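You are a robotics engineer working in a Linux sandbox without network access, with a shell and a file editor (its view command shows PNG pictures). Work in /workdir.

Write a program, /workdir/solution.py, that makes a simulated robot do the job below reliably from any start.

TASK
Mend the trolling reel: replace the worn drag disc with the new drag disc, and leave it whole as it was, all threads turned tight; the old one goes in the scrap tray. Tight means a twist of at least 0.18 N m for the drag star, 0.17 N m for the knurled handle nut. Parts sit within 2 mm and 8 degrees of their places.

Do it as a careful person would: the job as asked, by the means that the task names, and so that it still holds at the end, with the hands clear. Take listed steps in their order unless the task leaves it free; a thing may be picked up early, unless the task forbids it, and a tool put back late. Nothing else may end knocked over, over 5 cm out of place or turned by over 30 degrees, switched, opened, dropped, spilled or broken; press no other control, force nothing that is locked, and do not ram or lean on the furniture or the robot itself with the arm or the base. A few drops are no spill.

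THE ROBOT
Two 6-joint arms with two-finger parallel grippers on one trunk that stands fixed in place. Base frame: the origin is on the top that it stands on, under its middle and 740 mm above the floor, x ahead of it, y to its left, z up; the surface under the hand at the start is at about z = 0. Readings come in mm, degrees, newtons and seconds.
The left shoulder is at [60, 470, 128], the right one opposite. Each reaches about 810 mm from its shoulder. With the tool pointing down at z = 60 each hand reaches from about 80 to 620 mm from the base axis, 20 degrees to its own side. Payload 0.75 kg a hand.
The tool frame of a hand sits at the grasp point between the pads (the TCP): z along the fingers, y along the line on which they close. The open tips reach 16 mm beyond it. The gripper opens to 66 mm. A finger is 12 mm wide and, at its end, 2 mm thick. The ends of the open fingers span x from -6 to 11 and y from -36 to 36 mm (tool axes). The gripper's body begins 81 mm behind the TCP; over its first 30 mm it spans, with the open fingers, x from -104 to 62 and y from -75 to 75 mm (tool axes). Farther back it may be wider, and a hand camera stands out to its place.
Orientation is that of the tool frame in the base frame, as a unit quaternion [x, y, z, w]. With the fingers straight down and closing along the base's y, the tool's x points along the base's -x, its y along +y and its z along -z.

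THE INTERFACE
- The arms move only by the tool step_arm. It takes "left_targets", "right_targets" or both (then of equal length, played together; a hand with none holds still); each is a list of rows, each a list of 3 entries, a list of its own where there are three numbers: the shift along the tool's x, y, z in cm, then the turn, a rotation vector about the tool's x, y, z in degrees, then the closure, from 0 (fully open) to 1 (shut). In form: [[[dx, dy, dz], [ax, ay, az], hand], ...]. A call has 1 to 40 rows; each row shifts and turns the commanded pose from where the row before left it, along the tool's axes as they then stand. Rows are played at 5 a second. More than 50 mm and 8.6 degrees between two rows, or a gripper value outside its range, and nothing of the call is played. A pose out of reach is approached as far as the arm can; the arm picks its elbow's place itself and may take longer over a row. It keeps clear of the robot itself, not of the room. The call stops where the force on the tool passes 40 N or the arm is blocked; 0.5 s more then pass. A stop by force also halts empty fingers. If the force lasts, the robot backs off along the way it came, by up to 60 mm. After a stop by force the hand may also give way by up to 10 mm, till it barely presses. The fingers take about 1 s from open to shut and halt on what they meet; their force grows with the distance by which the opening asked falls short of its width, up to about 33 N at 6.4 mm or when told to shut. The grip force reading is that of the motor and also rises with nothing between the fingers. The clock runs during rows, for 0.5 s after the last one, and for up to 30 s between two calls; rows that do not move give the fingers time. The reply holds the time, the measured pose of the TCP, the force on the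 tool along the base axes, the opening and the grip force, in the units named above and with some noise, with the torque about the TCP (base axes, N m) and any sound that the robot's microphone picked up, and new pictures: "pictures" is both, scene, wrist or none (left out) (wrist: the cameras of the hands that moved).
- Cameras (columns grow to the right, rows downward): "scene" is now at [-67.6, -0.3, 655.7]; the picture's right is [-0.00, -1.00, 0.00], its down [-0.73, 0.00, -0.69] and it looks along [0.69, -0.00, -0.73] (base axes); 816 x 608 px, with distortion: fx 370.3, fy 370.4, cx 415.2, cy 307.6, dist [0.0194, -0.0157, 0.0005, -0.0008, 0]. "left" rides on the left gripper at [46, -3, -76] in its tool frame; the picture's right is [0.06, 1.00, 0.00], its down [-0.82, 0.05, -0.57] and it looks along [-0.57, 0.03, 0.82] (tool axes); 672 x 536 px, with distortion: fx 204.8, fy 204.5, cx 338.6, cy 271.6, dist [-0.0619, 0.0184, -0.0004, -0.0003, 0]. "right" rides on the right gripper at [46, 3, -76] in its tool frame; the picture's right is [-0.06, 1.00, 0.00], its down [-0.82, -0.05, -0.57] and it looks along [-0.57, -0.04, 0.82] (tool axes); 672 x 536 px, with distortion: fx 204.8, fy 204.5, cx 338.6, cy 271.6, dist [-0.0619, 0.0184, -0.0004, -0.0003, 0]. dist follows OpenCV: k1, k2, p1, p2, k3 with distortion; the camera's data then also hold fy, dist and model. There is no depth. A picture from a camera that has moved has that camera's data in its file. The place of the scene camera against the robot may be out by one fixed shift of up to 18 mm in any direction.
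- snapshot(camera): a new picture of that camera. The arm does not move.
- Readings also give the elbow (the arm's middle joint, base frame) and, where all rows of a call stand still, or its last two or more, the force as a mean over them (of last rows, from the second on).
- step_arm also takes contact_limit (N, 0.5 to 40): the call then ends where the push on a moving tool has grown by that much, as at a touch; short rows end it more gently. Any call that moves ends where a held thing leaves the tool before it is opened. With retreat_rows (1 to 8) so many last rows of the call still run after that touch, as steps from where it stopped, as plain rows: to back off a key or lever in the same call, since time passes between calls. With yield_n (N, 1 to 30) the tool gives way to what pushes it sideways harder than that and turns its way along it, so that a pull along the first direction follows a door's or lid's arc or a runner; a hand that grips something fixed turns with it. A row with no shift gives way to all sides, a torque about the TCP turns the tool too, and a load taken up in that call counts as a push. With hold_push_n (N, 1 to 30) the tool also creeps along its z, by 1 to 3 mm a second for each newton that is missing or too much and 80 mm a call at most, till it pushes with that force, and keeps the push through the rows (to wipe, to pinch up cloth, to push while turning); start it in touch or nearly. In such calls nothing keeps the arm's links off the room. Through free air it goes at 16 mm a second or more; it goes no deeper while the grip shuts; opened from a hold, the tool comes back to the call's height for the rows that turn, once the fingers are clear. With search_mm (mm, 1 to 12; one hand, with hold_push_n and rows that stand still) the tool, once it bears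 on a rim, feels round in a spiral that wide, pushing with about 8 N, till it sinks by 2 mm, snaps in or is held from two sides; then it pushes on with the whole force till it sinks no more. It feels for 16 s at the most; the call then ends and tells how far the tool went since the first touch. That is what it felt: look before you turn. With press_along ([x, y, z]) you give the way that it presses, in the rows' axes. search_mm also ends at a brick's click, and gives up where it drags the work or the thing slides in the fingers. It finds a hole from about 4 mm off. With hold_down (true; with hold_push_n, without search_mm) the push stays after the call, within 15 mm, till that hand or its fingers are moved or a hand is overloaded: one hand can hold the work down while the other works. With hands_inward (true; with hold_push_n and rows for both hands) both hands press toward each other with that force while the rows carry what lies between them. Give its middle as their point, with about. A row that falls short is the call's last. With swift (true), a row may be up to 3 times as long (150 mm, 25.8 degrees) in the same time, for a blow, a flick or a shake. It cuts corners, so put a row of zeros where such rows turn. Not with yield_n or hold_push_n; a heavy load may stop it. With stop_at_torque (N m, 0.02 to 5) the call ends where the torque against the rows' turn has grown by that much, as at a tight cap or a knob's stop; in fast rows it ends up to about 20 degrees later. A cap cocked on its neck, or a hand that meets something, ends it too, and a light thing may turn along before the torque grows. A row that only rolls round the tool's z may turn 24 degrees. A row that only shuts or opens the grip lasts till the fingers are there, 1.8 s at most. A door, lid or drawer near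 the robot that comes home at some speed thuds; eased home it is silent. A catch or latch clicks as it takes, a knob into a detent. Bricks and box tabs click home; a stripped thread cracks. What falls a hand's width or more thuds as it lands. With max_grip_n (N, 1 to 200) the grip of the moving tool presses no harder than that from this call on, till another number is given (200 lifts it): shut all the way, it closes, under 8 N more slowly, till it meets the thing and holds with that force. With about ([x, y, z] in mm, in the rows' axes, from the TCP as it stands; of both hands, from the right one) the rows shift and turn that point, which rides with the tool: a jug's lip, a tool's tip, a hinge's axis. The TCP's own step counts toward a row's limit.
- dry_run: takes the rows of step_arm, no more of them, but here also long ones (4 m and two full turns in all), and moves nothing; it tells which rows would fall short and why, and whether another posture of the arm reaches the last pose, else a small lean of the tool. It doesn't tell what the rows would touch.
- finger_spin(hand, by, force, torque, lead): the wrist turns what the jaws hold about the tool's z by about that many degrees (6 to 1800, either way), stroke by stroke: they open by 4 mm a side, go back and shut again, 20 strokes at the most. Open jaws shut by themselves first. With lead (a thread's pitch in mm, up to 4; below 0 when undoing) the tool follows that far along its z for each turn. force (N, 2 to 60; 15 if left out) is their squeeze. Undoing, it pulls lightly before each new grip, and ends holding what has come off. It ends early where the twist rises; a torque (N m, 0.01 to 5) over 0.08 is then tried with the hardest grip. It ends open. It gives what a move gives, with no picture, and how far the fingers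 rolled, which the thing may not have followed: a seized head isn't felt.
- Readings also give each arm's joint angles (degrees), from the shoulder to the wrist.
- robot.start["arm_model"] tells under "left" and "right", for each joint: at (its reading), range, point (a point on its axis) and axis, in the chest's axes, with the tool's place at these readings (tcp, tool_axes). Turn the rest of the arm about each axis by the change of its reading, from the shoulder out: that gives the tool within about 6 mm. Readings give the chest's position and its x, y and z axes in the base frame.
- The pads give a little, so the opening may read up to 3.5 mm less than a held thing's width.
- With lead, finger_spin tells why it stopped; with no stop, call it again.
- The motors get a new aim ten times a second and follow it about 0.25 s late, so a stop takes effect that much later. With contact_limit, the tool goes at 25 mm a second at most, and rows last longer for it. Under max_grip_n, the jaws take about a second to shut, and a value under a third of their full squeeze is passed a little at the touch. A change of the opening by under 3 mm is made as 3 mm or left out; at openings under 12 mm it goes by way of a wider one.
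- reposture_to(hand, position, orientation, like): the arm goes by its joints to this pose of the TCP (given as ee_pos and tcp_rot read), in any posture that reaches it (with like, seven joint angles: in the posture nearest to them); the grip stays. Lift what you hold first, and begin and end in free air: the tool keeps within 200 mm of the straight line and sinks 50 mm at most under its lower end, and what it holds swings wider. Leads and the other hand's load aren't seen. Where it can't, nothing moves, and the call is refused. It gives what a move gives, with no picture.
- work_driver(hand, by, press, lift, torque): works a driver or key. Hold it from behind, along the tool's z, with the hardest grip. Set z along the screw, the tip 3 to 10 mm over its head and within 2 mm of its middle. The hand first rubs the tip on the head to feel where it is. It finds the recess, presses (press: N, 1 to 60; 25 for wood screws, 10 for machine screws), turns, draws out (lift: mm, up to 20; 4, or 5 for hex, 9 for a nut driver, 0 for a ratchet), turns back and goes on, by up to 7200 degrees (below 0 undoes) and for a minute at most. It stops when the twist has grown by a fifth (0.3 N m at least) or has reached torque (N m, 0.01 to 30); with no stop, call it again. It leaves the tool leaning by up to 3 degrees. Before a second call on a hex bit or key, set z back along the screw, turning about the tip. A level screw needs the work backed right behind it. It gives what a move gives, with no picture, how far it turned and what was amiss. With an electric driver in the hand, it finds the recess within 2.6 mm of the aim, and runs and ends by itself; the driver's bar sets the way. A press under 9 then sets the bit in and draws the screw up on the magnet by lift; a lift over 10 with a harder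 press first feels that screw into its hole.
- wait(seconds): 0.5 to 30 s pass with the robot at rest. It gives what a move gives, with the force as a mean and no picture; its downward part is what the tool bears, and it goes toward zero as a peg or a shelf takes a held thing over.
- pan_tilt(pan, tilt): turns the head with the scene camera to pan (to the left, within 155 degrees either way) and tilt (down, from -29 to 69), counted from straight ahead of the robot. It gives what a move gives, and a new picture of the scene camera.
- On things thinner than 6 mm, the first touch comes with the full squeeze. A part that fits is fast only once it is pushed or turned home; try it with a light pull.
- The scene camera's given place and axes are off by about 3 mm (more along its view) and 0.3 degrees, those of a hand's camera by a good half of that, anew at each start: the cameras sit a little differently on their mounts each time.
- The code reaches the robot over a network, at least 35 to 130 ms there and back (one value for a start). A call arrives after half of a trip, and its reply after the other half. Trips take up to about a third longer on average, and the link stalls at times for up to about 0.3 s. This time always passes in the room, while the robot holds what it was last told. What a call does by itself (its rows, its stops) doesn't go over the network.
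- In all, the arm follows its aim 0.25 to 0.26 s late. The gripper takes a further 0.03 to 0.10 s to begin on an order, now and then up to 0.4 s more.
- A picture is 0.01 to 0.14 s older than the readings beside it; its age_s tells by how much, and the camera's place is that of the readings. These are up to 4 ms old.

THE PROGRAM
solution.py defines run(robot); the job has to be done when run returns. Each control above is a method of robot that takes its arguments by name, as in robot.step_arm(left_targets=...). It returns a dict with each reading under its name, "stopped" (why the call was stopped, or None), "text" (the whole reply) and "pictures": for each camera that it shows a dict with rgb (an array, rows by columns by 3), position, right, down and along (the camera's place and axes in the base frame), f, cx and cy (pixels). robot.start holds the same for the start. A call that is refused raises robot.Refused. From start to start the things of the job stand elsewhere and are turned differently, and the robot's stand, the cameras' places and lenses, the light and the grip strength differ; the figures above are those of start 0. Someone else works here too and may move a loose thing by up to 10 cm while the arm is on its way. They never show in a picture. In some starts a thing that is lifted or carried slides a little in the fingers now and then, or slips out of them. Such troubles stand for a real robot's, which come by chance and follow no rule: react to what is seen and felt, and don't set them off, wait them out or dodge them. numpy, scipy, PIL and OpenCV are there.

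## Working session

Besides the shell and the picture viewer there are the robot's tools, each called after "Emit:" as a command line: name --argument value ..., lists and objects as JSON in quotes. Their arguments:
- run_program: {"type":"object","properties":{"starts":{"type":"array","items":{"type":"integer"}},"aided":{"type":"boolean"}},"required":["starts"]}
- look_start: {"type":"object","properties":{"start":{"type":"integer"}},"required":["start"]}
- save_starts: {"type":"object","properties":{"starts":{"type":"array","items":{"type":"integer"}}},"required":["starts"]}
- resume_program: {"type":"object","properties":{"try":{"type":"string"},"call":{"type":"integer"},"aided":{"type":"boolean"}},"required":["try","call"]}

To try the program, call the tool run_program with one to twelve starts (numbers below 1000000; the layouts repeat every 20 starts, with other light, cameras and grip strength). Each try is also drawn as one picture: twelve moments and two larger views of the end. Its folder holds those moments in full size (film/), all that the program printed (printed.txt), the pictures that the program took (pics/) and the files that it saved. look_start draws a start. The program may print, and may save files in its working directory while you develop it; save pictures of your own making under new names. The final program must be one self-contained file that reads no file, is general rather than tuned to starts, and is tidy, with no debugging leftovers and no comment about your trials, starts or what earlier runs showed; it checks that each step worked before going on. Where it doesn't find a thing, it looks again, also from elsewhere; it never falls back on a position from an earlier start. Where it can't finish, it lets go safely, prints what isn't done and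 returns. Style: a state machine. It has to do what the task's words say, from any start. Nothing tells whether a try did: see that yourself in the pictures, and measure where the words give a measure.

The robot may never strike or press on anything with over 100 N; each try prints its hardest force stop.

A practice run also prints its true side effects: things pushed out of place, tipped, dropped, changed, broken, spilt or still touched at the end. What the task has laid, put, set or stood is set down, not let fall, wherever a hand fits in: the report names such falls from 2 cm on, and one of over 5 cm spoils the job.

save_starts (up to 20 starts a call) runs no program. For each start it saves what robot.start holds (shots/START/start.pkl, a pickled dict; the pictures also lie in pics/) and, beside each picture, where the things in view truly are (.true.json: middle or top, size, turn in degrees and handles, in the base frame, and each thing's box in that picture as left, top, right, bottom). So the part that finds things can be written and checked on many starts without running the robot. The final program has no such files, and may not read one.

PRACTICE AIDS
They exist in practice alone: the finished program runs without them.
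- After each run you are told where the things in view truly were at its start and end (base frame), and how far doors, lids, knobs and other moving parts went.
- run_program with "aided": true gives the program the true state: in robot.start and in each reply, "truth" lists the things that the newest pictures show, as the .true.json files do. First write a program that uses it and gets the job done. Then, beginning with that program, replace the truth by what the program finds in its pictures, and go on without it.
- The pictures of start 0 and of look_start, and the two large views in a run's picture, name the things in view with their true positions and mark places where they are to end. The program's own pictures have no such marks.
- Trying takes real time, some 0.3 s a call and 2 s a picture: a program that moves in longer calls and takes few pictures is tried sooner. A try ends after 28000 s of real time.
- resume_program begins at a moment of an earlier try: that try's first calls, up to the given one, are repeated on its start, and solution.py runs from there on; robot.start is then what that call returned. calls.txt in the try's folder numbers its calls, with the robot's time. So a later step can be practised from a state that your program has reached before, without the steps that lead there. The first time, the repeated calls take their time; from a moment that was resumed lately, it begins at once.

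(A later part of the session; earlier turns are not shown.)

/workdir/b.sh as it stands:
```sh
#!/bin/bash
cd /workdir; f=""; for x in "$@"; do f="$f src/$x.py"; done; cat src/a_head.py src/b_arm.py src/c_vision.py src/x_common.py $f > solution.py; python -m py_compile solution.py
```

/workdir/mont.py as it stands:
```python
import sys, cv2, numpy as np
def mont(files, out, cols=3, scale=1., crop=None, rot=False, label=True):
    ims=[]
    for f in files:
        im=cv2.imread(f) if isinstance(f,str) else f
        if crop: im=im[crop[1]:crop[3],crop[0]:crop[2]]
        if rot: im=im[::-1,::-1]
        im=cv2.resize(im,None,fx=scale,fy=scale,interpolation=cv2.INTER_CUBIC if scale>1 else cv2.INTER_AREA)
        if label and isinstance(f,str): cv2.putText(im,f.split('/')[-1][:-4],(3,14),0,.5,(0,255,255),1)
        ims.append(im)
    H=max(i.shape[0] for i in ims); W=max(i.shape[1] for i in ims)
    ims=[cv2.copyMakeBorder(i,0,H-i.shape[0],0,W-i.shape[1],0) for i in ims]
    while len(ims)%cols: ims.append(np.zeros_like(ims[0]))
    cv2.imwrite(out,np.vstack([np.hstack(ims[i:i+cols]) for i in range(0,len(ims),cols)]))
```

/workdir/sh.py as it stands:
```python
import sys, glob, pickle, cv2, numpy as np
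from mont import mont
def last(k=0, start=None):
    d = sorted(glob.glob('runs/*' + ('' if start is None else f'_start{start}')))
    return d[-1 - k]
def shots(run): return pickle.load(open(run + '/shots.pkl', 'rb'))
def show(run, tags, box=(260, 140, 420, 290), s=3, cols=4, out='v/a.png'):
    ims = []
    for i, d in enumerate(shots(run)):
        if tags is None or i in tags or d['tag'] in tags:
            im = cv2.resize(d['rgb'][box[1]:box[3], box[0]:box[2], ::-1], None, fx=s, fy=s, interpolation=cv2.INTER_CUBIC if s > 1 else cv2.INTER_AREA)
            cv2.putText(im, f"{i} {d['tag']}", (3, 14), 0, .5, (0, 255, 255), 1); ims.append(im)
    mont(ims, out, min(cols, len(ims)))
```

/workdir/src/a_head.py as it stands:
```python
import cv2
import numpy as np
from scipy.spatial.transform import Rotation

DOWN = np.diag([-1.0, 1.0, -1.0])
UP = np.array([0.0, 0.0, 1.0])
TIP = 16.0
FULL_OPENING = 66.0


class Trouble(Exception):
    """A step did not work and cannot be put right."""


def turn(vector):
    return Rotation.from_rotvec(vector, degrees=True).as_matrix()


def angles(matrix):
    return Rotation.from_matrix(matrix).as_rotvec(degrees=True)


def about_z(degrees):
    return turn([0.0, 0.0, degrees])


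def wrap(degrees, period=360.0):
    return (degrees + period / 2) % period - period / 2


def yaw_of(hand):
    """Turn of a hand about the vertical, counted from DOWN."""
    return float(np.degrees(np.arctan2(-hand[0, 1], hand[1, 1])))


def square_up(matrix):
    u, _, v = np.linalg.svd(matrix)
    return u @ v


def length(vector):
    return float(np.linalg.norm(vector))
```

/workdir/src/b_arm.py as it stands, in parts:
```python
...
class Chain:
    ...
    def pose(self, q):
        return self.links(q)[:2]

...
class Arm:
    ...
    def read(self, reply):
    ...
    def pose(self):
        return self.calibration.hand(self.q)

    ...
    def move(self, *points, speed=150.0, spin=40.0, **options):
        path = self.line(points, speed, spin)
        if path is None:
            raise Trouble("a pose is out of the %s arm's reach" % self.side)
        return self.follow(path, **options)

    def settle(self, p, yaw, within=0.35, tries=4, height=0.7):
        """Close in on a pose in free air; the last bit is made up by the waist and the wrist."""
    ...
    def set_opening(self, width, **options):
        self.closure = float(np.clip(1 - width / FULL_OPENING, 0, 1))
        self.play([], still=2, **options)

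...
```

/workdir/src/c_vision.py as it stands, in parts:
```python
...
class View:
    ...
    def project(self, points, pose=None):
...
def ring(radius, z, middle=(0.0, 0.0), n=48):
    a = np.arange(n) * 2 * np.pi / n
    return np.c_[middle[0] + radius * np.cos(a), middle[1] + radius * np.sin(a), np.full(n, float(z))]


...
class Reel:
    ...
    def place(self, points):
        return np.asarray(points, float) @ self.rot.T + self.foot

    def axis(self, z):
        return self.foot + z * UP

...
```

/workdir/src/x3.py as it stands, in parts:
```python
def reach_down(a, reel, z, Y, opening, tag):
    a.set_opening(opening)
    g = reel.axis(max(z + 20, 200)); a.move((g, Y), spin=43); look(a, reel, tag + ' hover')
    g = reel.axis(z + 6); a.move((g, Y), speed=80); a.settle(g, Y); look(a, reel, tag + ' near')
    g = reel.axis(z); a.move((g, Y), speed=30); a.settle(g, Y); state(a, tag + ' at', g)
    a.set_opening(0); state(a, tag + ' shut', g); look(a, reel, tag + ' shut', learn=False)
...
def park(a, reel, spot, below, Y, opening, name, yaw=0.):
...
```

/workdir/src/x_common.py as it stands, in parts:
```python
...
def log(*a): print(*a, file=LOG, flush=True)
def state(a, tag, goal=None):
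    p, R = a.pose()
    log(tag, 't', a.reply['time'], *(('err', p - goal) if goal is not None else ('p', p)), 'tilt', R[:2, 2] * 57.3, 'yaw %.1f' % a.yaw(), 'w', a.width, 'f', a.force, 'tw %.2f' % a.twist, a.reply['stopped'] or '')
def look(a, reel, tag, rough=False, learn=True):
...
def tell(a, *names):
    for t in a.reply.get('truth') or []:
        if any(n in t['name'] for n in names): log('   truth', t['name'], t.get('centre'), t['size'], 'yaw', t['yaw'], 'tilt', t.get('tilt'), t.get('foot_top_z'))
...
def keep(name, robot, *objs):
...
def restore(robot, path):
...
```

View /workdir/v/a.png

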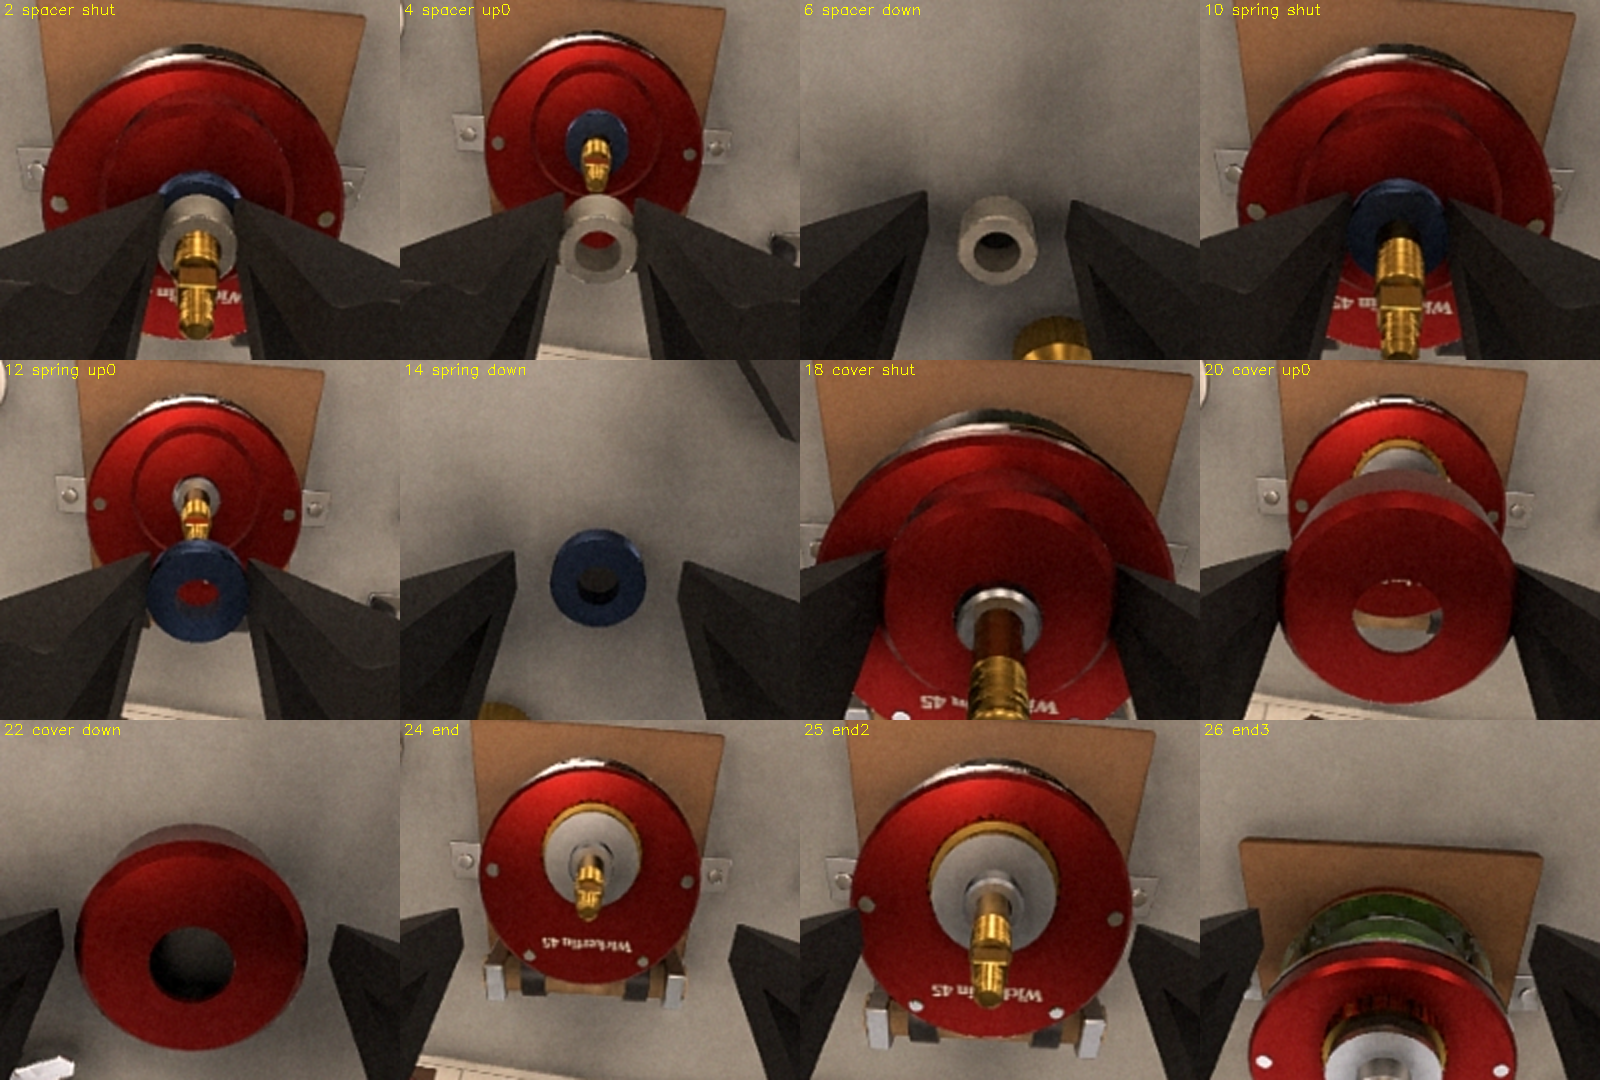

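```bash
cd /workdir && cat >> sh.py <<'E'
import importlib.util, os
def lib():
    ns = {}
    exec(''.join(open(f'/workdir/src/{n}.py').read() for n in ('a_head', 'b_arm', 'c_vision')), ns)
    return ns
def overlay(L, d, curves, box, s=6, pose=None, gamma=1.):
    v = L['View'](d)
    im = cv2.resize(d['rgb'][box[1]:box[3], box[0]:box[2], ::-1], None, fx=s, fy=s, interpolation=cv2.INTER_CUBIC)
    if gamma != 1: im = (255 * (im / 255.) ** gamma).astype(np.uint8)
    for c in curves:
        px = (v.project(c, pose) - box[:2] + .5) * s - .5
        for x, y in px: cv2.circle(im, (int(round(x)), int(round(y))), 1, (0, 255, 0), -1)
    return im
E
python -c "
from sh import *
L=lib(); ring=L['ring']
S=shots('runs/008_start0')
c=(300,200)
cur=[ring(19,106,c),ring(8.5,114,c,24),ring(8.5,106,c,24),ring(22,96,c),ring(5,134,c,16),ring(5,145,c,16),ring(3.5,160,c,16)]
ims=[overlay(L,S[25],cur,(290,170,380,290),7,S[25]['fit'][:2],.7),overlay(L,S[26],cur,(295,270,385,390),7,None,.7)]
mont(ims,'v/a.png',2)
"
```

```text
(no output)
```

View /workdir/v/a.png

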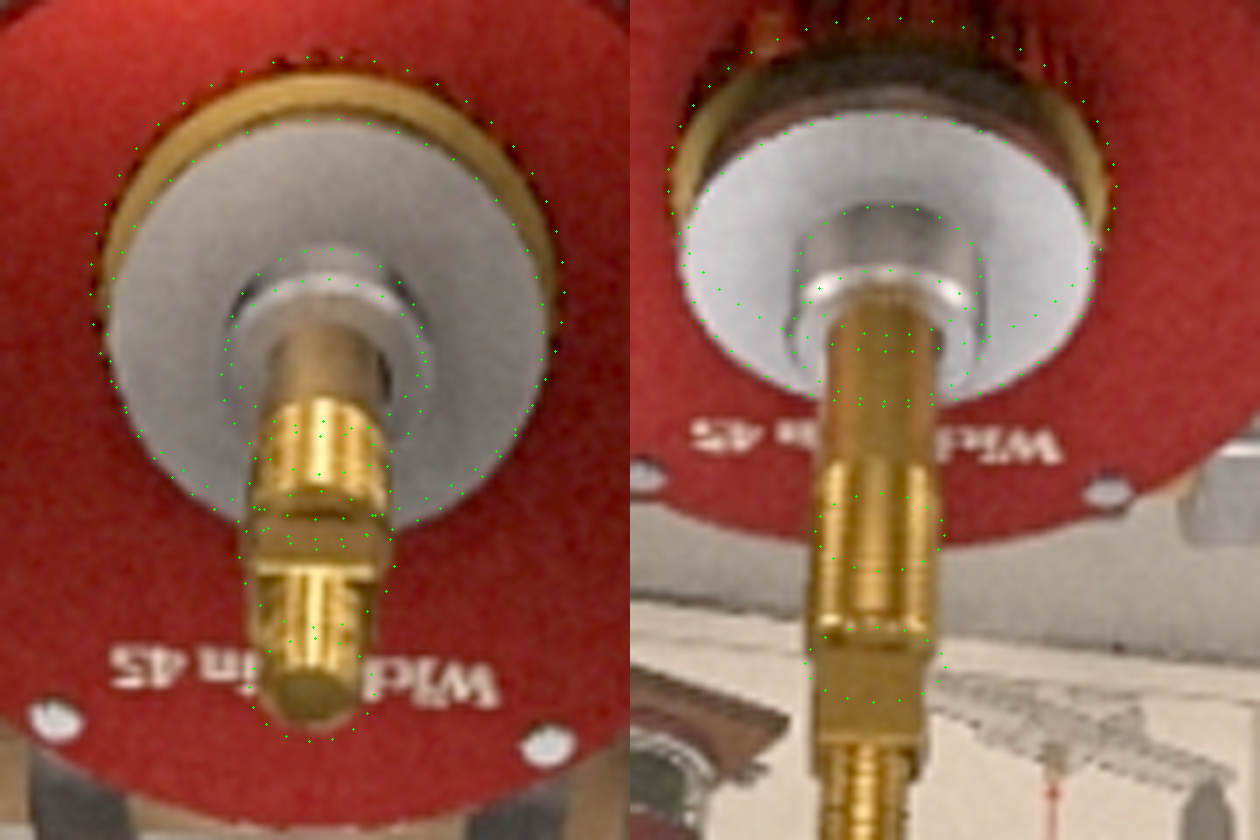

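```bash
cd /workdir && cat v_layouts.txt | cut -c1-200; python -c "
from sh import *
L=lib(); ring=L['ring']
S=shots('runs/008_start0')
reel=L['Reel']((300,200),0.)
ims=[]
for i in (5,21):
    d=S[i]; v=L['View'](d)
    cur=[L['outline'](v,reel.place(b),d['fit'][:2],5)[0] for b in (L['BOARD'],L['SIDE_PLATE'])]
    ims.append(overlay(L,d,cur,(440,130,672,400),3.2,d['fit'][:2],.7))
mont(ims,'v/a.png',2)
"
```

```text
== 0 [299.6, 292.8, 323.9] [300.5, -469.7, 324.1] [-0.2, 46.6] [-6.760e+01 -3.000e-01  6.557e+02]
    crank handle [300.0, 200.0, 160.0] [120.0, 19.0, 30.0] -90.0 [145.0, 175.0]
    drag spring stack [300.0, 200.0, 118.0] [24.0, 23.0, 8.0] -90.0 [114.0, 122.0]
    drag star [300.0, 200.0, 138.0] [57.0, 50.0, 9.0] -90.0 [134.0, 143.0]
    gear cover [300.0, 200.0, 99.0] [54.0, 53.0, 22.0] -90.0 [88.0, 110.0]
    knurled handle nut [300.0, 200.0, 160.0] [25.0, 25.0, 16.0] -90.0 [152.0, 168.0]
    leaflet [613.0, 183.0, 133.0] [420.0, 193.0, 265.0] -98.0 [0.0, 265.0]
    new drag disc [262.0, 64.0, 19.0] [38.0, 36.0, 6.0] -88.0 [16.0, 22.0]
    scrap tray [372.0, -72.0, 4.0] [98.0, 98.0] -106.0 None
    white stand [262.0, 64.0, 8.0] [48.0, 48.0, 16.0] -88.0 [0.0, 16.0]
== 1 [261.0, 125.7, 323.3] [308.6, -172.7, 323.5] [-24.8, 50.4] [-80.  -36.9 649.8]
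    crank handle [250.0, 50.0, 160.0] [120.0, 19.0, 30.0] -90.0 [145.0, 175.0]
    drag spring stack [250.0, 50.0, 118.0] [24.0, 23.0, 8.0] -90.0 [114.0, 122.0]
    drag star [250.0, 50.0, 138.0] [57.0, 50.0, 9.0] -90.0 [134.0, 143.0]
    gear cover [250.0, 50.0, 99.0] [54.0, 53.0, 22.0] -90.0 [88.0, 110.0]
    knurled handle nut [250.0, 50.0, 160.0] [25.0, 25.0, 16.0] -90.0 [152.0, 168.0]
    leaflet [593.0, 63.0, 133.0] [420.0, 193.0, 265.0] -107.0 [0.0, 265.0]
    new drag disc [205.0, -83.0, 19.0] [38.0, 36.0, 6.0] -85.0 [16.0, 22.0]
    scrap tray [196.0, -238.0, 11.0] [110.0, 110.0, 22.0] -97.0 [0.0, 22.0]
    white stand [205.0, -83.0, 8.0] [48.0, 48.0, 16.0] -85.0 [0.0, 16.0]
== 2 [322.3, 326.2, 324.3] [300.3, -470.1, 324.4] [3.2, 55.9] [-78.9   4.6 641.6]
    crank handle [200.0, 100.0, 160.0] [120.0, 19.0, 30.0] -90.0 [145.0, 175.0]
    drag spring stack [200.0, 100.0, 118.0] [24.0, 23.0, 8.0] -90.0 [114.0, 122.0]
    drag star [200.0, 100.0, 138.0] [57.0, 50.0, 9.0] -90.0 [134.0, 143.0]
    gear cover [200.0, 100.0, 99.0] [54.0, 53.0, 22.0] -90.0 [88.0, 110.0]
    knurled handle nut [200.0, 100.0, 160.0] [25.0, 25.0, 16.0] -90.0 [152.0, 168.0]
    leaflet [568.0, 118.0, 133.0] [420.0, 193.0, 265.0] -106.0 [0.0, 265.0]
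    new drag disc [161.0, -95.0, 19.0] [38.0, 36.0, 6.0] -74.0 [16.0, 22.0]
    reel grease tub [620.0, -420.0, 23.0] [60.0, 58.0, 45.0] -90.0 [0.0, 45.0]
    scrap tray [328.0, -52.0, 4.0] [98.0, 98.0] -64.0 None
    spacer sleeve [200.0, 100.0, 128.0] [18.0, 17.0, 12.0] -90.0 [122.0, 134.0]
== 3 [304.0, 288.6, 324.6] [300.2, -469.8, 324.0] [-7.4, 55.6] [-79.1 -10.4 642. ]
    crank handle [300.0, 200.0, 160.0] [120.0, 19.0, 30.0] -90.0 [145.0, 175.0]
    drag spring stack [300.0, 200.0, 118.0] [24.0, 23.0, 8.0] -90.0 [114.0, 122.0]
    drag star [300.0, 200.0, 138.0] [57.0, 50.0, 9.0] -90.0 [134.0, 143.0]
    gear cover [300.0, 200.0, 99.0] [54.0, 53.0, 22.0] -90.0 [88.0, 110.0]
    knurled handle nut [300.0, 200.0, 160.0] [25.0, 25.0, 16.0] -90.0 [152.0, 168.0]
    leaflet [561.0, 134.0, 133.0] [420.0, 193.0, 265.0] -99.0 [0.0, 265.0]
    new drag disc [231.0, 86.0, 19.0] [38.0, 36.0, 6.0] -90.0 [16.0, 22.0]
    scrap tray [318.0, -80.0, 4.0] [98.0, 98.0] -115.0 None
    white stand [231.0, 86.0, 8.0] [48.0, 48.0, 16.0] -90.0 [0.0, 16.0]
== 4 [280.3, 216.8, 323.3] [300.2, -470.1, 323.9] [16.9, 61.5] [-89.7  21.4 634. ]
    crank handle [300.0, 150.0, 160.0] [120.0, 19.0, 30.0] -90.0 [145.0, 175.0]
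    drag spring stack [300.0, 150.0, 118.0] [24.0, 23.0, 8.0] -90.0 [114.0, 122.0]
    drag star [300.0, 150.0, 138.0] [57.0, 50.0, 9.0] -90.0 [134.0, 143.0]
    gear cover [300.0, 150.0, 99.0] [54.0, 53.0, 22.0] -90.0 [88.0, 110.0]
    knurled handle nut [300.0, 150.0, 160.0] [25.0, 25.0, 16.0] -90.0 [152.0, 168.0]
    leaflet [535.0, 182.0, 133.0] [420.0, 193.0, 265.0] -90.0 [0.0, 265.0]
    new drag disc [356.0, -13.0, 19.0] [38.0, 36.0, 6.0] -66.0 [16.0, 22.0]
    scrap tray [367.0, -166.0, 11.0] [110.0, 110.0, 22.0] -61.0 [0.0, 22.0]
    white stand [356.0, -13.0, 8.0] [48.0, 48.0, 16.0] -66.0 [0.0, 16.0]
== 5 [302.0, 185.2, 323.7] [300.1, -470.1, 324.1] [2.0, 57.3] [-80.7   2.8 639.7]
    crank handle [250.0, 100.0, 160.0] [120.0, 19.0, 30.0] -90.0 [145.0, 175.0]
    drag spring stack [250.0, 100.0, 118.0] [24.0, 23.0, 8.0] -90.0 [114.0, 122.0]
    drag star [250.0, 100.0, 138.0] [57.0, 50.0, 9.0] -90.0 [134.0, 143.0]
    gear cover [250.0, 100.0, 99.0] [54.0, 53.0, 22.0] -90.0 [88.0, 110.0]
    knurled handle nut [250.0, 100.0, 160.0] [25.0, 25.0, 16.0] -90.0 [152.0, 168.0]
    leaflet [514.0, 129.0, 133.0] [420.0, 193.0, 265.0] -81.0 [0.0, 265.0]
    new drag disc [327.0, -55.0, 19.0] [38.0, 36.0, 6.0] -87.0 [16.0, 22.0]
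    scrap tray [248.0, -180.0, 11.0] [110.0, 110.0, 22.0] -109.0 [0.0, 22.0]
    white stand [327.0, -55.0, 8.0] [48.0, 48.0, 16.0] -87.0 [0.0, 16.0]
== 6 [313.6, 278.0, 324.5] [300.5, -470.0, 323.9] [1.7, 60.9] [-85.6   2.1 634.8]
    crank handle [300.0, 150.0, 160.0] [120.0, 19.0, 30.0] -90.0 [145.0, 175.0]
    drag spring stack [300.0, 150.0, 118.0] [24.0, 23.0, 8.0] -90.0 [114.0, 122.0]
    drag star [300.0, 150.0, 138.0] [57.0, 50.0, 9.0] -90.0 [134.0, 143.0]
    gear cover [300.0, 150.0, 99.0] [54.0, 53.0, 22.0] -90.0 [88.0, 110.0]
    knurled handle nut [300.0, 150.0, 160.0] [25.0, 25.0, 16.0] -90.0 [152.0, 168.0]
    leaflet [609.0, 182.0, 133.0] [420.0, 193.0, 265.0] -84.0 [0.0, 265.0]
    new drag disc [270.0, -13.0, 19.0] [38.0, 36.0, 6.0] -78.0 [16.0, 22.0]
    scrap tray [236.0, -127.0, 4.0] [98.0, 98.0] -106.0 None
    white stand [270.0, -13.0, 8.0] [48.0, 48.0, 16.0] -78.0 [0.0, 16.0]
== 7 [273.1, 317.8, 324.6] [300.2, -469.4, 323.8] [-3.1, 65.0] [-91.8  -3.6 629.6]
    crank handle [300.0, 200.0, 160.0] [120.0, 19.0, 30.0] -90.0 [145.0, 175.0]
    drag spring stack [300.0, 200.0, 118.0] [24.0, 23.0, 8.0] -90.0 [114.0, 122.0]
    drag star [300.0, 200.0, 138.0] [57.0, 50.0, 9.0] -90.0 [134.0, 143.0]
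    gear cover [300.0, 200.0, 99.0] [54.0, 53.0, 22.0] -90.0 [88.0, 110.0]
    knurled handle nut [300.0, 200.0, 160.0] [25.0, 25.0, 16.0] -90.0 [152.0, 168.0]
    leaflet [637.0, 228.0, 133.0] [420.0, 193.0, 265.0] -75.0 [0.0, 265.0]
    new drag disc [366.0, 26.0, 19.0] [38.0, 36.0, 6.0] -116.0 [16.0, 22.0]
    scrap tray [417.0, -96.0, 4.0] [98.0, 98.0] -61.0 None
    white stand [366.0, 26.0, 8.0] [48.0, 48.0, 16.0] -116.0 [0.0, 16.0]
== 8 [308.7, 283.1, 324.4] [300.1, -470.8, 324.1] [13.4, 62.2] [-89.5  16.8 633.1]
    crank handle [300.0, 150.0, 160.0] [120.0, 19.0, 30.0] -90.0 [145.0, 175.0]
    drag spring stack [300.0, 150.0, 118.0] [24.0, 23.0, 8.0] -90.0 [114.0, 122.0]
    drag star [300.0, 150.0, 138.0] [57.0, 50.0, 9.0] -90.0 [134.0, 143.0]
    gear cover [300.0, 150.0, 99.0] [54.0, 53.0, 22.0] -90.0 [88.0, 110.0]
    knurled handle nut [300.0, 150.0, 160.0] [25.0, 25.0, 16.0] -90.0 [152.0, 168.0]
    leaflet [579.0, 279.0, 133.0] [420.0, 193.0, 265.0] -84.0 [0.0, 265.0]
    new drag disc [228.0, -31.0, 19.0] [38.0, 36.0, 6.0] -102.0 [16.0, 22.0]
    scrap tray [390.0, -96.0, 4.0] [98.0, 98.0] -71.0 None
== 9 [277.7, 221.4, 323.6] [300.2, -469.7, 324.2] [-7.0, 62.4] [-88.4  -8.9 632.8]
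    crank handle [300.0, 150.0, 160.0] [120.0, 19.0, 30.0] -90.0 [145.0, 175.0]
    drag spring stack [300.0, 150.0, 118.0] [24.0, 23.0, 8.0] -90.0 [114.0, 122.0]
    drag star [300.0, 150.0, 138.0] [57.0, 50.0, 9.0] -90.0 [134.0, 143.0]
    gear cover [300.0, 150.0, 99.0] [54.0, 53.0, 22.0] -90.0 [88.0, 110.0]
    knurled handle nut [300.0, 150.0, 160.0] [25.0, 25.0, 16.0] -90.0 [152.0, 168.0]
    new drag disc [264.0, -45.0, 19.0] [38.0, 36.0, 6.0] -76.0 [16.0, 22.0]
    scrap tray [294.0, -149.0, 4.0] [98.0, 98.0] -90.0 None
    white stand [264.0, -45.0, 8.0] [48.0, 48.0, 16.0] -76.0 [0.0, 16.0]
== 10 [290.3, 202.7, 323.7] [300.4, -469.6, 324.5] [-0.6, 53.5] [-75.7  -0.9 645. ]
    crank handle [300.0, 150.0, 160.0] [120.0, 19.0, 30.0] -90.0 [145.0, 175.0]
    drag spring stack [300.0, 150.0, 118.0] [24.0, 23.0, 8.0] -90.0 [114.0, 122.0]
    drag star [300.0, 150.0, 138.0] [57.0, 50.0, 9.0] -90.0 [134.0, 143.0]
    gear cover [300.0, 150.0, 99.0] [54.0, 53.0, 22.0] -90.0 [88.0, 110.0]
    knurled handle nut [300.0, 150.0, 160.0] [25.0, 25.0, 16.0] -90.0 [152.0, 168.0]
    leaflet [657.0, 202.0, 133.0] [420.0, 193.0, 265.0] -74.0 [0.0, 265.0]
    new drag disc [325.0, -32.0, 19.0] [38.0, 36.0, 6.0] -87.0 [16.0, 22.0]
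    scrap tray [305.0, -153.0, 4.0] [98.0, 98.0] -109.0 None
    white stand [325.0, -32.0, 8.0] [48.0, 48.0, 16.0] -87.0 [0.0, 16.0]
== 11 [281.2, 216.1, 324.2] [300.5, -471.3, 324.0] [-6.8, 53.5] [-76.2 -10.  645. ]
    crank handle [250.0, 100.0, 160.0] [120.0, 19.0, 30.0] -90.0 [145.0, 175.0]
    drag spring stack [250.0, 100.0, 118.0] [24.0, 23.0, 8.0] -90.0 [114.0, 122.0]
    drag star [250.0, 100.0, 138.0] [57.0, 50.0, 9.0] -90.0 [134.0, 143.0]
    gear cover [250.0, 100.0, 99.0] [54.0, 53.0, 22.0] -90.0 [88.0, 110.0]
    knurled handle nut [250.0, 100.0, 160.0] [25.0, 25.0, 16.0] -90.0 [152.0, 168.0]
    leaflet [562.0, 67.0, 133.0] [420.0, 193.0, 265.0] -102.0 [0.0, 265.0]
    new drag disc [187.0, -70.0, 19.0] [38.0, 36.0, 6.0] -57.0 [16.0, 22.0]
    scrap tray [334.0, -64.0, 11.0] [110.0, 110.0, 22.0] -72.0 [0.0, 22.0]
    white stand [187.0, -70.0, 8.0] [48.0, 48.0, 16.0] -57.0 [0.0, 16.0]
== 12 [306.9, 284.6, 324.1] [300.0, -470.3, 324.1] [-6.0, 67.7] [-96.3  -6.7 626.5]
    crank handle [300.0, 150.0, 160.0] [120.0, 19.0, 30.0] -90.0 [145.0, 175.0]
    drag spring stack [300.0, 150.0, 118.0] [24.0, 23.0, 8.0] -90.0 [114.0, 122.0]
    drag star [300.0, 150.0, 138.0] [57.0, 50.0, 9.0] -90.0 [134.0, 143.0]
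    gear cover [300.0, 150.0, 99.0] [54.0, 53.0, 22.0] -90.0 [88.0, 110.0]
    knurled handle nut [300.0, 150.0, 160.0] [25.0, 25.0, 16.0] -90.0 [152.0, 168.0]
    leaflet [640.0, 124.0, 133.0] [420.0, 193.0, 265.0] -100.0 [0.0, 265.0]
    new drag disc [229.0, -9.0, 19.0] [38.0, 36.0, 6.0] -113.0 [16.0, 22.0]
    scrap tray [383.0, -155.0, 4.0] [98.0, 98.0] -74.0 None
    white stand [229.0, -9.0, 8.0] [48.0, 48.0, 16.0] -113.0 [0.0, 16.0]
== 13 [311.1, 280.9, 323.8] [300.4, -470.3, 324.0] [-9.3, 44.0] [-66.2 -15.4 659.9]
    crank handle [300.0, 150.0, 160.0] [120.0, 19.0, 30.0] -90.0 [145.0, 175.0]
    drag spring stack [300.0, 150.0, 118.0] [24.0, 23.0, 8.0] -90.0 [114.0, 122.0]
    drag star [300.0, 150.0, 138.0] [57.0, 50.0, 9.0] -90.0 [134.0, 143.0]
    gear cover [300.0, 150.0, 99.0] [54.0, 53.0, 22.0] -90.0 [88.0, 110.0]
    knurled handle nut [300.0, 150.0, 160.0] [25.0, 25.0, 16.0] -90.0 [152.0, 168.0]
    leaflet [622.0, 260.0, 133.0] [420.0, 193.0, 265.0] -108.0 [0.0, 265.0]
    new drag disc [312.0, -38.0, 19.0] [38.0, 36.0, 6.0] -116.0 [16.0, 22.0]
    scrap tray [354.0, -161.0, 11.0] [110.0, 110.0, 22.0] -114.0 [0.0, 22.0]
    white stand [312.0, -38.0, 8.0] [48.0, 48.0, 16.0] -116.0 [0.0, 16.0]
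== 14 [299.1, 189.6, 323.6] [300.3, -469.9, 324.4] [4.8, 52.7] [-75.    7.1 646.3]
    crank handle [300.0, 100.0, 160.0] [120.0, 19.0, 30.0] -90.0 [145.0, 175.0]
    drag spring stack [300.0, 100.0, 118.0] [24.0, 23.0, 8.0] -90.0 [114.0, 122.0]
    drag star [300.0, 100.0, 138.0] [57.0, 50.0, 9.0] -90.0 [134.0, 143.0]
    gear cover [300.0, 100.0, 99.0] [54.0, 53.0, 22.0] -90.0 [88.0, 110.0]
    knurled handle nut [300.0, 100.0, 160.0] [25.0, 25.0, 16.0] -90.0 [152.0, 168.0]
    leaflet [618.0, 112.0, 133.0] [420.0, 193.0, 265.0] -89.0 [0.0, 265.0]
    new drag disc [254.0, -93.0, 19.0] [38.0, 36.0, 6.0] -99.0 [16.0, 22.0]
    scrap tray [392.0, -78.0, 11.0] [110.0, 110.0, 22.0] -82.0 [0.0, 22.0]
    white stand [254.0, -93.0, 8.0] [48.0, 48.0, 16.0] -99.0 [0.0, 16.0]
== 15 [308.0, 284.9, 324.2] [300.3, -470.5, 324.2] [-2.7, 67.2] [-95.1  -3.2 627.2]
    crank handle [300.0, 150.0, 160.0] [120.0, 19.0, 30.0] -90.0 [145.0, 175.0]
    drag spring stack [300.0, 150.0, 118.0] [24.0, 23.0, 8.0] -90.0 [114.0, 122.0]
    drag star [300.0, 150.0, 138.0] [57.0, 50.0, 9.0] -90.0 [134.0, 143.0]
    gear cover [300.0, 150.0, 99.0] [54.0, 53.0, 22.0] -90.0 [88.0, 110.0]
    knurled handle nut [300.0, 150.0, 160.0] [25.0, 25.0, 16.0] -90.0 [152.0, 168.0]
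    leaflet [586.0, 225.0, 133.0] [420.0, 193.0, 265.0] -73.0 [0.0, 265.0]
    new drag disc [277.0, 30.0, 19.0] [38.0, 36.0, 6.0] -72.0 [16.0, 22.0]
    scrap tray [406.0, -125.0, 4.0] [98.0, 98.0] -115.0 None
    white stand [277.0, 30.0, 8.0] [48.0, 48.0, 16.0] -72.0 [0.0, 16.0]
== 16 [306.6, 285.8, 324.4] [300.4, -469.2, 323.9] [1.1, 57.8] [-81.3   1.6 639. ]
    crank handle [250.0, 150.0, 160.0] [120.0, 19.0, 30.0] -90.0 [145.0, 175.0]
    drag spring stack [250.0, 150.0, 118.0] [24.0, 23.0, 8.0] -90.0 [114.0, 122.0]
    drag star [250.0, 150.0, 138.0] [57.0, 50.0, 9.0] -90.0 [134.0, 143.0]
    gear cover [250.0, 150.0, 99.0] [54.0, 53.0, 22.0] -90.0 [88.0, 110.0]
    knurled handle nut [250.0, 150.0, 160.0] [25.0, 25.0, 16.0] -90.0 [152.0, 168.0]
    leaflet [558.0, 119.0, 133.0] [420.0, 193.0, 265.0] -85.0 [0.0, 265.0]
    new drag disc [335.0, -20.0, 19.0] [38.0, 36.0, 6.0] -120.0 [16.0, 22.0]
    scrap tray [331.0, -164.0, 11.0] [110.0, 110.0, 22.0] -94.0 [0.0, 22.0]
    white stand [335.0, -20.0, 8.0] [48.0, 48.0, 16.0] -120.0 [0.0, 16.0]
== 17 [294.5, 197.7, 323.3] [300.4, -469.3, 323.8] [-12.3, 68.8] [-99.  -13.3 625.4]
    crank handle [250.0, 100.0, 160.0] [120.0, 19.0, 30.0] -90.0 [145.0, 175.0]
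    drag spring stack [250.0, 100.0, 118.0] [24.0, 23.0, 8.0] -90.0 [114.0, 122.0]
    drag star [250.0, 100.0, 138.0] [57.0, 50.0, 9.0] -90.0 [134.0, 143.0]
    gear cover [250.0, 100.0, 99.0] [54.0, 53.0, 22.0] -90.0 [88.0, 110.0]
    knurled handle nut [250.0, 100.0, 160.0] [25.0, 25.0, 16.0] -90.0 [152.0, 168.0]
    leaflet [588.0, 163.0, 133.0] [420.0, 193.0, 265.0] -91.0 [0.0, 265.0]
    new drag disc [231.0, -84.0, 19.0] [38.0, 36.0, 6.0] -57.0 [16.0, 22.0]
    scrap tray [348.0, -133.0, 4.0] [98.0, 98.0] -76.0 None
    white stand [231.0, -84.0, 8.0] [48.0, 48.0, 16.0] -57.0 [0.0, 16.0]
== 18 [288.7, 206.5, 323.6] [300.1, -470.3, 324.3] [-0.9, 51.7] [-73.4  -1.4 647.8]
    crank handle [300.0, 100.0, 160.0] [120.0, 19.0, 30.0] -90.0 [145.0, 175.0]
    drag spring stack [300.0, 100.0, 118.0] [24.0, 23.0, 8.0] -90.0 [114.0, 122.0]
    drag star [300.0, 100.0, 138.0] [57.0, 50.0, 9.0] -90.0 [134.0, 143.0]
    gear cover [300.0, 100.0, 99.0] [54.0, 53.0, 22.0] -90.0 [88.0, 110.0]
    knurled handle nut [300.0, 100.0, 160.0] [25.0, 25.0, 16.0] -90.0 [152.0, 168.0]
    leaflet [635.0, 95.0, 133.0] [420.0, 193.0, 265.0] -110.0 [0.0, 265.0]
    new drag disc [278.0, -32.0, 19.0] [38.0, 36.0, 6.0] -102.0 [16.0, 22.0]
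    scrap tray [388.0, -68.0, 11.0] [110.0, 110.0, 22.0] 97.0 [0.0, 22.0]
    white stand [278.0, -32.0, 8.0] [48.0, 48.0, 16.0] -102.0 [0.0, 16.0]
== 19 [267.8, 109.3, 323.3] [258.9, -127.6, 323.0] [-23.9, 52.8] [-82.1 -34.6 646.1]
    crank handle [300.0, 50.0, 160.0] [120.0, 19.0, 30.0] -90.0 [145.0, 175.0]
    drag spring stack [300.0, 50.0, 118.0] [24.0, 23.0, 8.0] -90.0 [114.0, 122.0]
    drag star [300.0, 50.0, 138.0] [57.0, 50.0, 9.0] -90.0 [134.0, 143.0]
    gear cover [300.0, 50.0, 99.0] [54.0, 53.0, 22.0] -90.0 [88.0, 110.0]
    knurled handle nut [300.0, 50.0, 160.0] [25.0, 25.0, 16.0] -90.0 [152.0, 168.0]
    leaflet [615.0, -48.0, 133.0] [420.0, 193.0, 265.0] -87.0 [0.0, 265.0]
    new drag disc [244.0, -148.0, 19.0] [38.0, 36.0, 6.0] -88.0 [16.0, 22.0]
    scrap tray [324.0, -261.0, 11.0] [110.0, 110.0, 22.0] -114.0 [0.0, 22.0]
    white stand [244.0, -148.0, 8.0] [48.0, 48.0, 16.0] -88.0 [0.0, 16.0]
```

View /workdir/v/a.png

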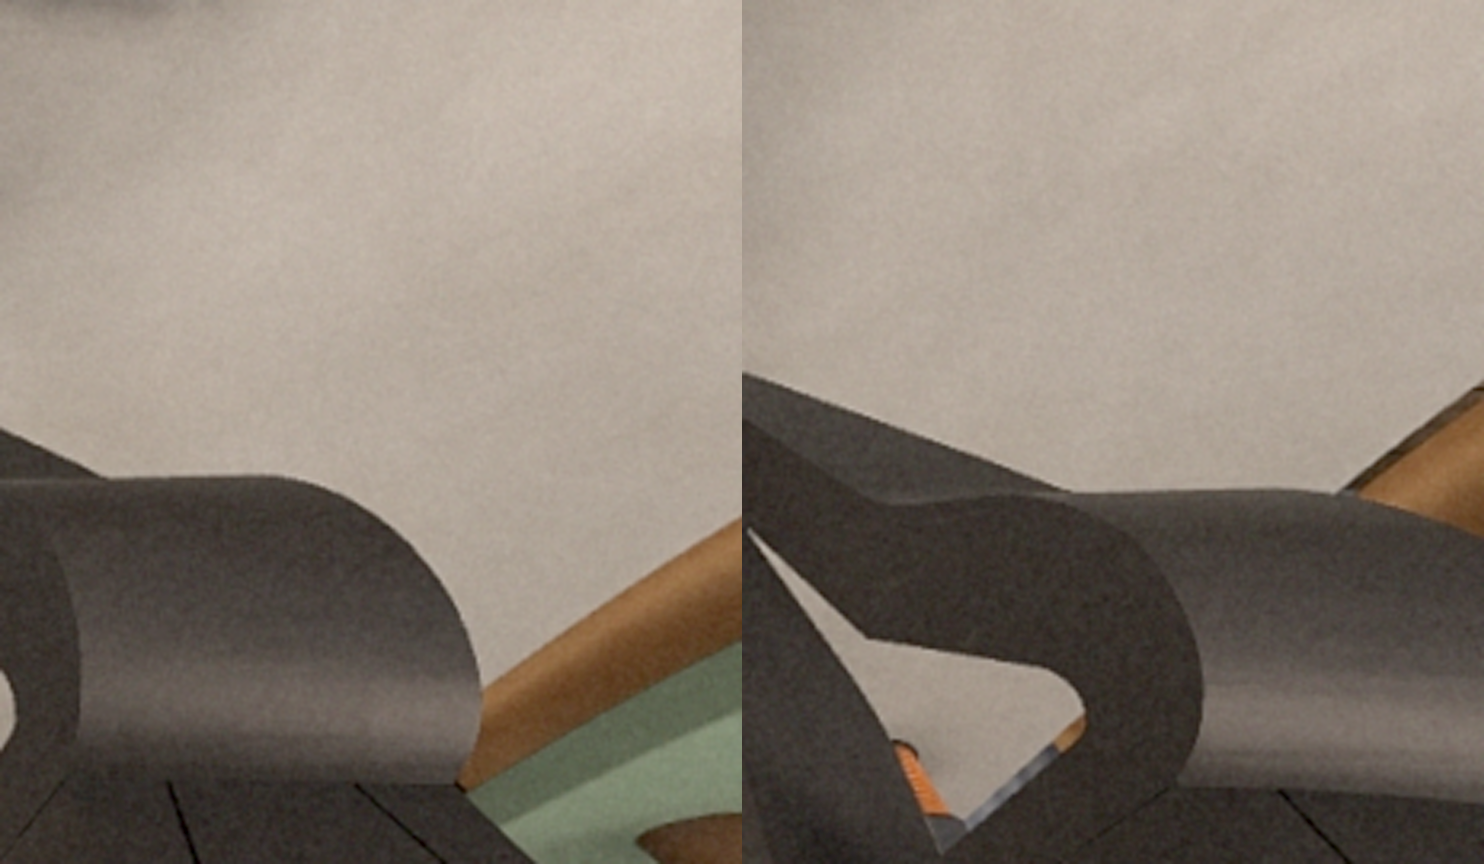

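```bash
cd /workdir && python -c "
from sh import *
L=lib(); ring=L['ring']
S=shots('runs/008_start0')
reel=L['Reel']((300,200),0.)
ims=[]
for i in (5,21):
    d=S[i]; v=L['View'](d)
    cur=[L['outline'](v,reel.place(b),d['fit'][:2],5)[0] for b in (L['BOARD'],L['SIDE_PLATE'])]
    ims.append(overlay(L,d,cur,(100,160,290,330),3.6,d['fit'][:2],.7))
mont(ims,'v/a.png',2)
"
```

```text
(no output)
```

View /workdir/v/a.png

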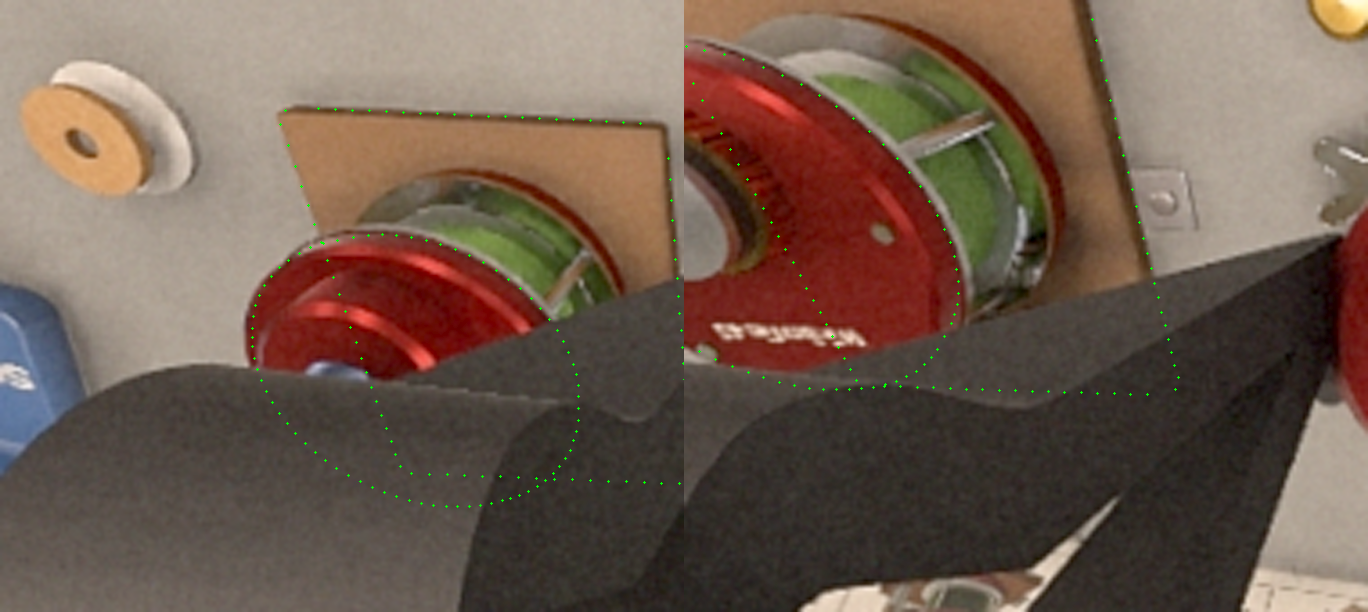

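```bash
cd /workdir && cat > src/x5.py <<'E'
def tolerance(a, reel, z, below, Y, offsets, name):
    top = 160 + below + 4
    for off in offsets:
        off = np.array([*off, 0.])
        a.move((reel.axis(top), Y), speed=50, free=False)
        a.move((reel.axis(top + 6) + off, Y)); a.move((reel.axis(top) + off, Y), speed=30); a.settle(reel.axis(top) + off, Y); state(a, '%s off %s' % (name, off), reel.axis(top))
        h = top
        while h > z:
            h = max(z, h - 7)
            a.move((reel.axis(h) + off, Y), speed=20, free=False, still=2); state(a, '   down %.0f' % (h - below), reel.axis(h))
            if a.pose()[0][2] > h + 5: log('   BLOCKED'); break
        tell(a, name)
def work(robot):
    a, reel = restore(robot, '/workdir/runs/008_start0/ck_end.pkl')
    a.read(robot.start)
    reach_down(a, reel, 123.5, 0., 34, 'plate'); tell(a, 'plate', 'worn')
    tolerance(a, reel, 123.5, 21.5, 0., [(0, 0), (1.2, 0), (0, 1.5), (-2.5, 0)], 'plate')
    park(a, reel, (170, 290), 21.5, 0., 34, 'plate')
    reach_down(a, reel, 113., 0., 52, 'worn'); tell(a, 'plate', 'worn')
    tolerance(a, reel, 113, 17, 0., [(0, 0), (1.2, 0), (0, -1.5), (-2.5, 0)], 'worn')
    park(a, reel, (330, 450), 17, 0., 52, 'worn')
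    a.set_opening(66)
    for i, (p, yaw) in enumerate([((250, 380, 120), 0), ((250, 380, 60), 0), ((330, 400, 100), -90), ((300, 370, 205), -90), ((300, 340, 140), 90), ((200, 340, 140), 90), ((200, 340, 140), 45), ((200, 300, 205), 0), ((260, 200, 205), 0), ((300, 200, 125), 0), ((300, 200, 205), 0), ((262, 64, 205), 0), ((262, 64, 120), 0), ((262, 64, 60), 0), ((262, 64, 130), -70), ((262, 30, 130), -120)]):
        a.move((p, float(yaw))); look(a, reel, 'v%d' % i, learn=False)
    a.move(((262, 64, 205), 0.)); keep('bare', robot, a, reel)
E
./b.sh x3 x5
```

```text
(no output)
```

Emit:
resume_program --try "008_start0" --call 255 --aided true

```text
start 0: the program ran to its end; ended at 595 s after 204 calls; force stops 0; side effects: none; picture: runs/009_start0/film.png
truly, at the start (base frame, mm): new drag disc middle [262.0, 64.0, 19.0], turned -88.0 degrees; drag spring stack middle [300.0, 200.0, 118.0], turned -90.0 degrees; crank handle middle [300.0, 200.0, 160.0], turned -90.0 degrees; gear cover middle [300.0, 200.0, 99.0], turned -90.0 degrees; drag star middle [300.0, 200.0, 138.0], turned -90.0 degrees; knurled handle nut middle [300.0, 200.0, 160.0], turned -90.0 degrees; scrap tray top [372.0, -72.0, 4.0], turned -106.0 degrees; white stand middle [262.0, 64.0, 8.0], turned -88.0 degrees; leaflet middle [613.0, 183.0, 133.0], turned -98.0 degrees
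truly, at the end (base frame, mm): main gear middle [300.0, 200.0, 92.0], turned -90.0 degrees; new drag disc middle [262.0, 64.0, 19.0], turned -88.0 degrees; pressure plate middle [169.0, 294.0, 6.0], turned -91.0 degrees; drag spring stack middle [198.0, 390.0, 4.0], turned -90.0 degrees; spacer sleeve middle [219.0, 340.0, 6.0], turned -90.0 degrees; crank handle middle [397.0, 396.0, 15.0], turned -90.0 degrees; gear cover middle [262.0, 426.0, 11.0], turned -90.0 degrees; drag star middle [318.0, 368.0, 5.0], turned -60.0 degrees; knurled handle nut middle [256.0, 359.0, 8.0], turned 41.0 degrees; worn drag disc middle [326.0, 443.0, 3.0], turned -91.0 degrees; scrap tray top [372.0, -72.0, 4.0], turned -106.0 degrees; white stand middle [262.0, 64.0, 8.0], turned -88.0 degrees; scrap tray middle [372.0, -72.0, 11.0], turned -106.0 degrees; leaflet middle [613.0, 183.0, 133.0], turned -98.0 degrees
```

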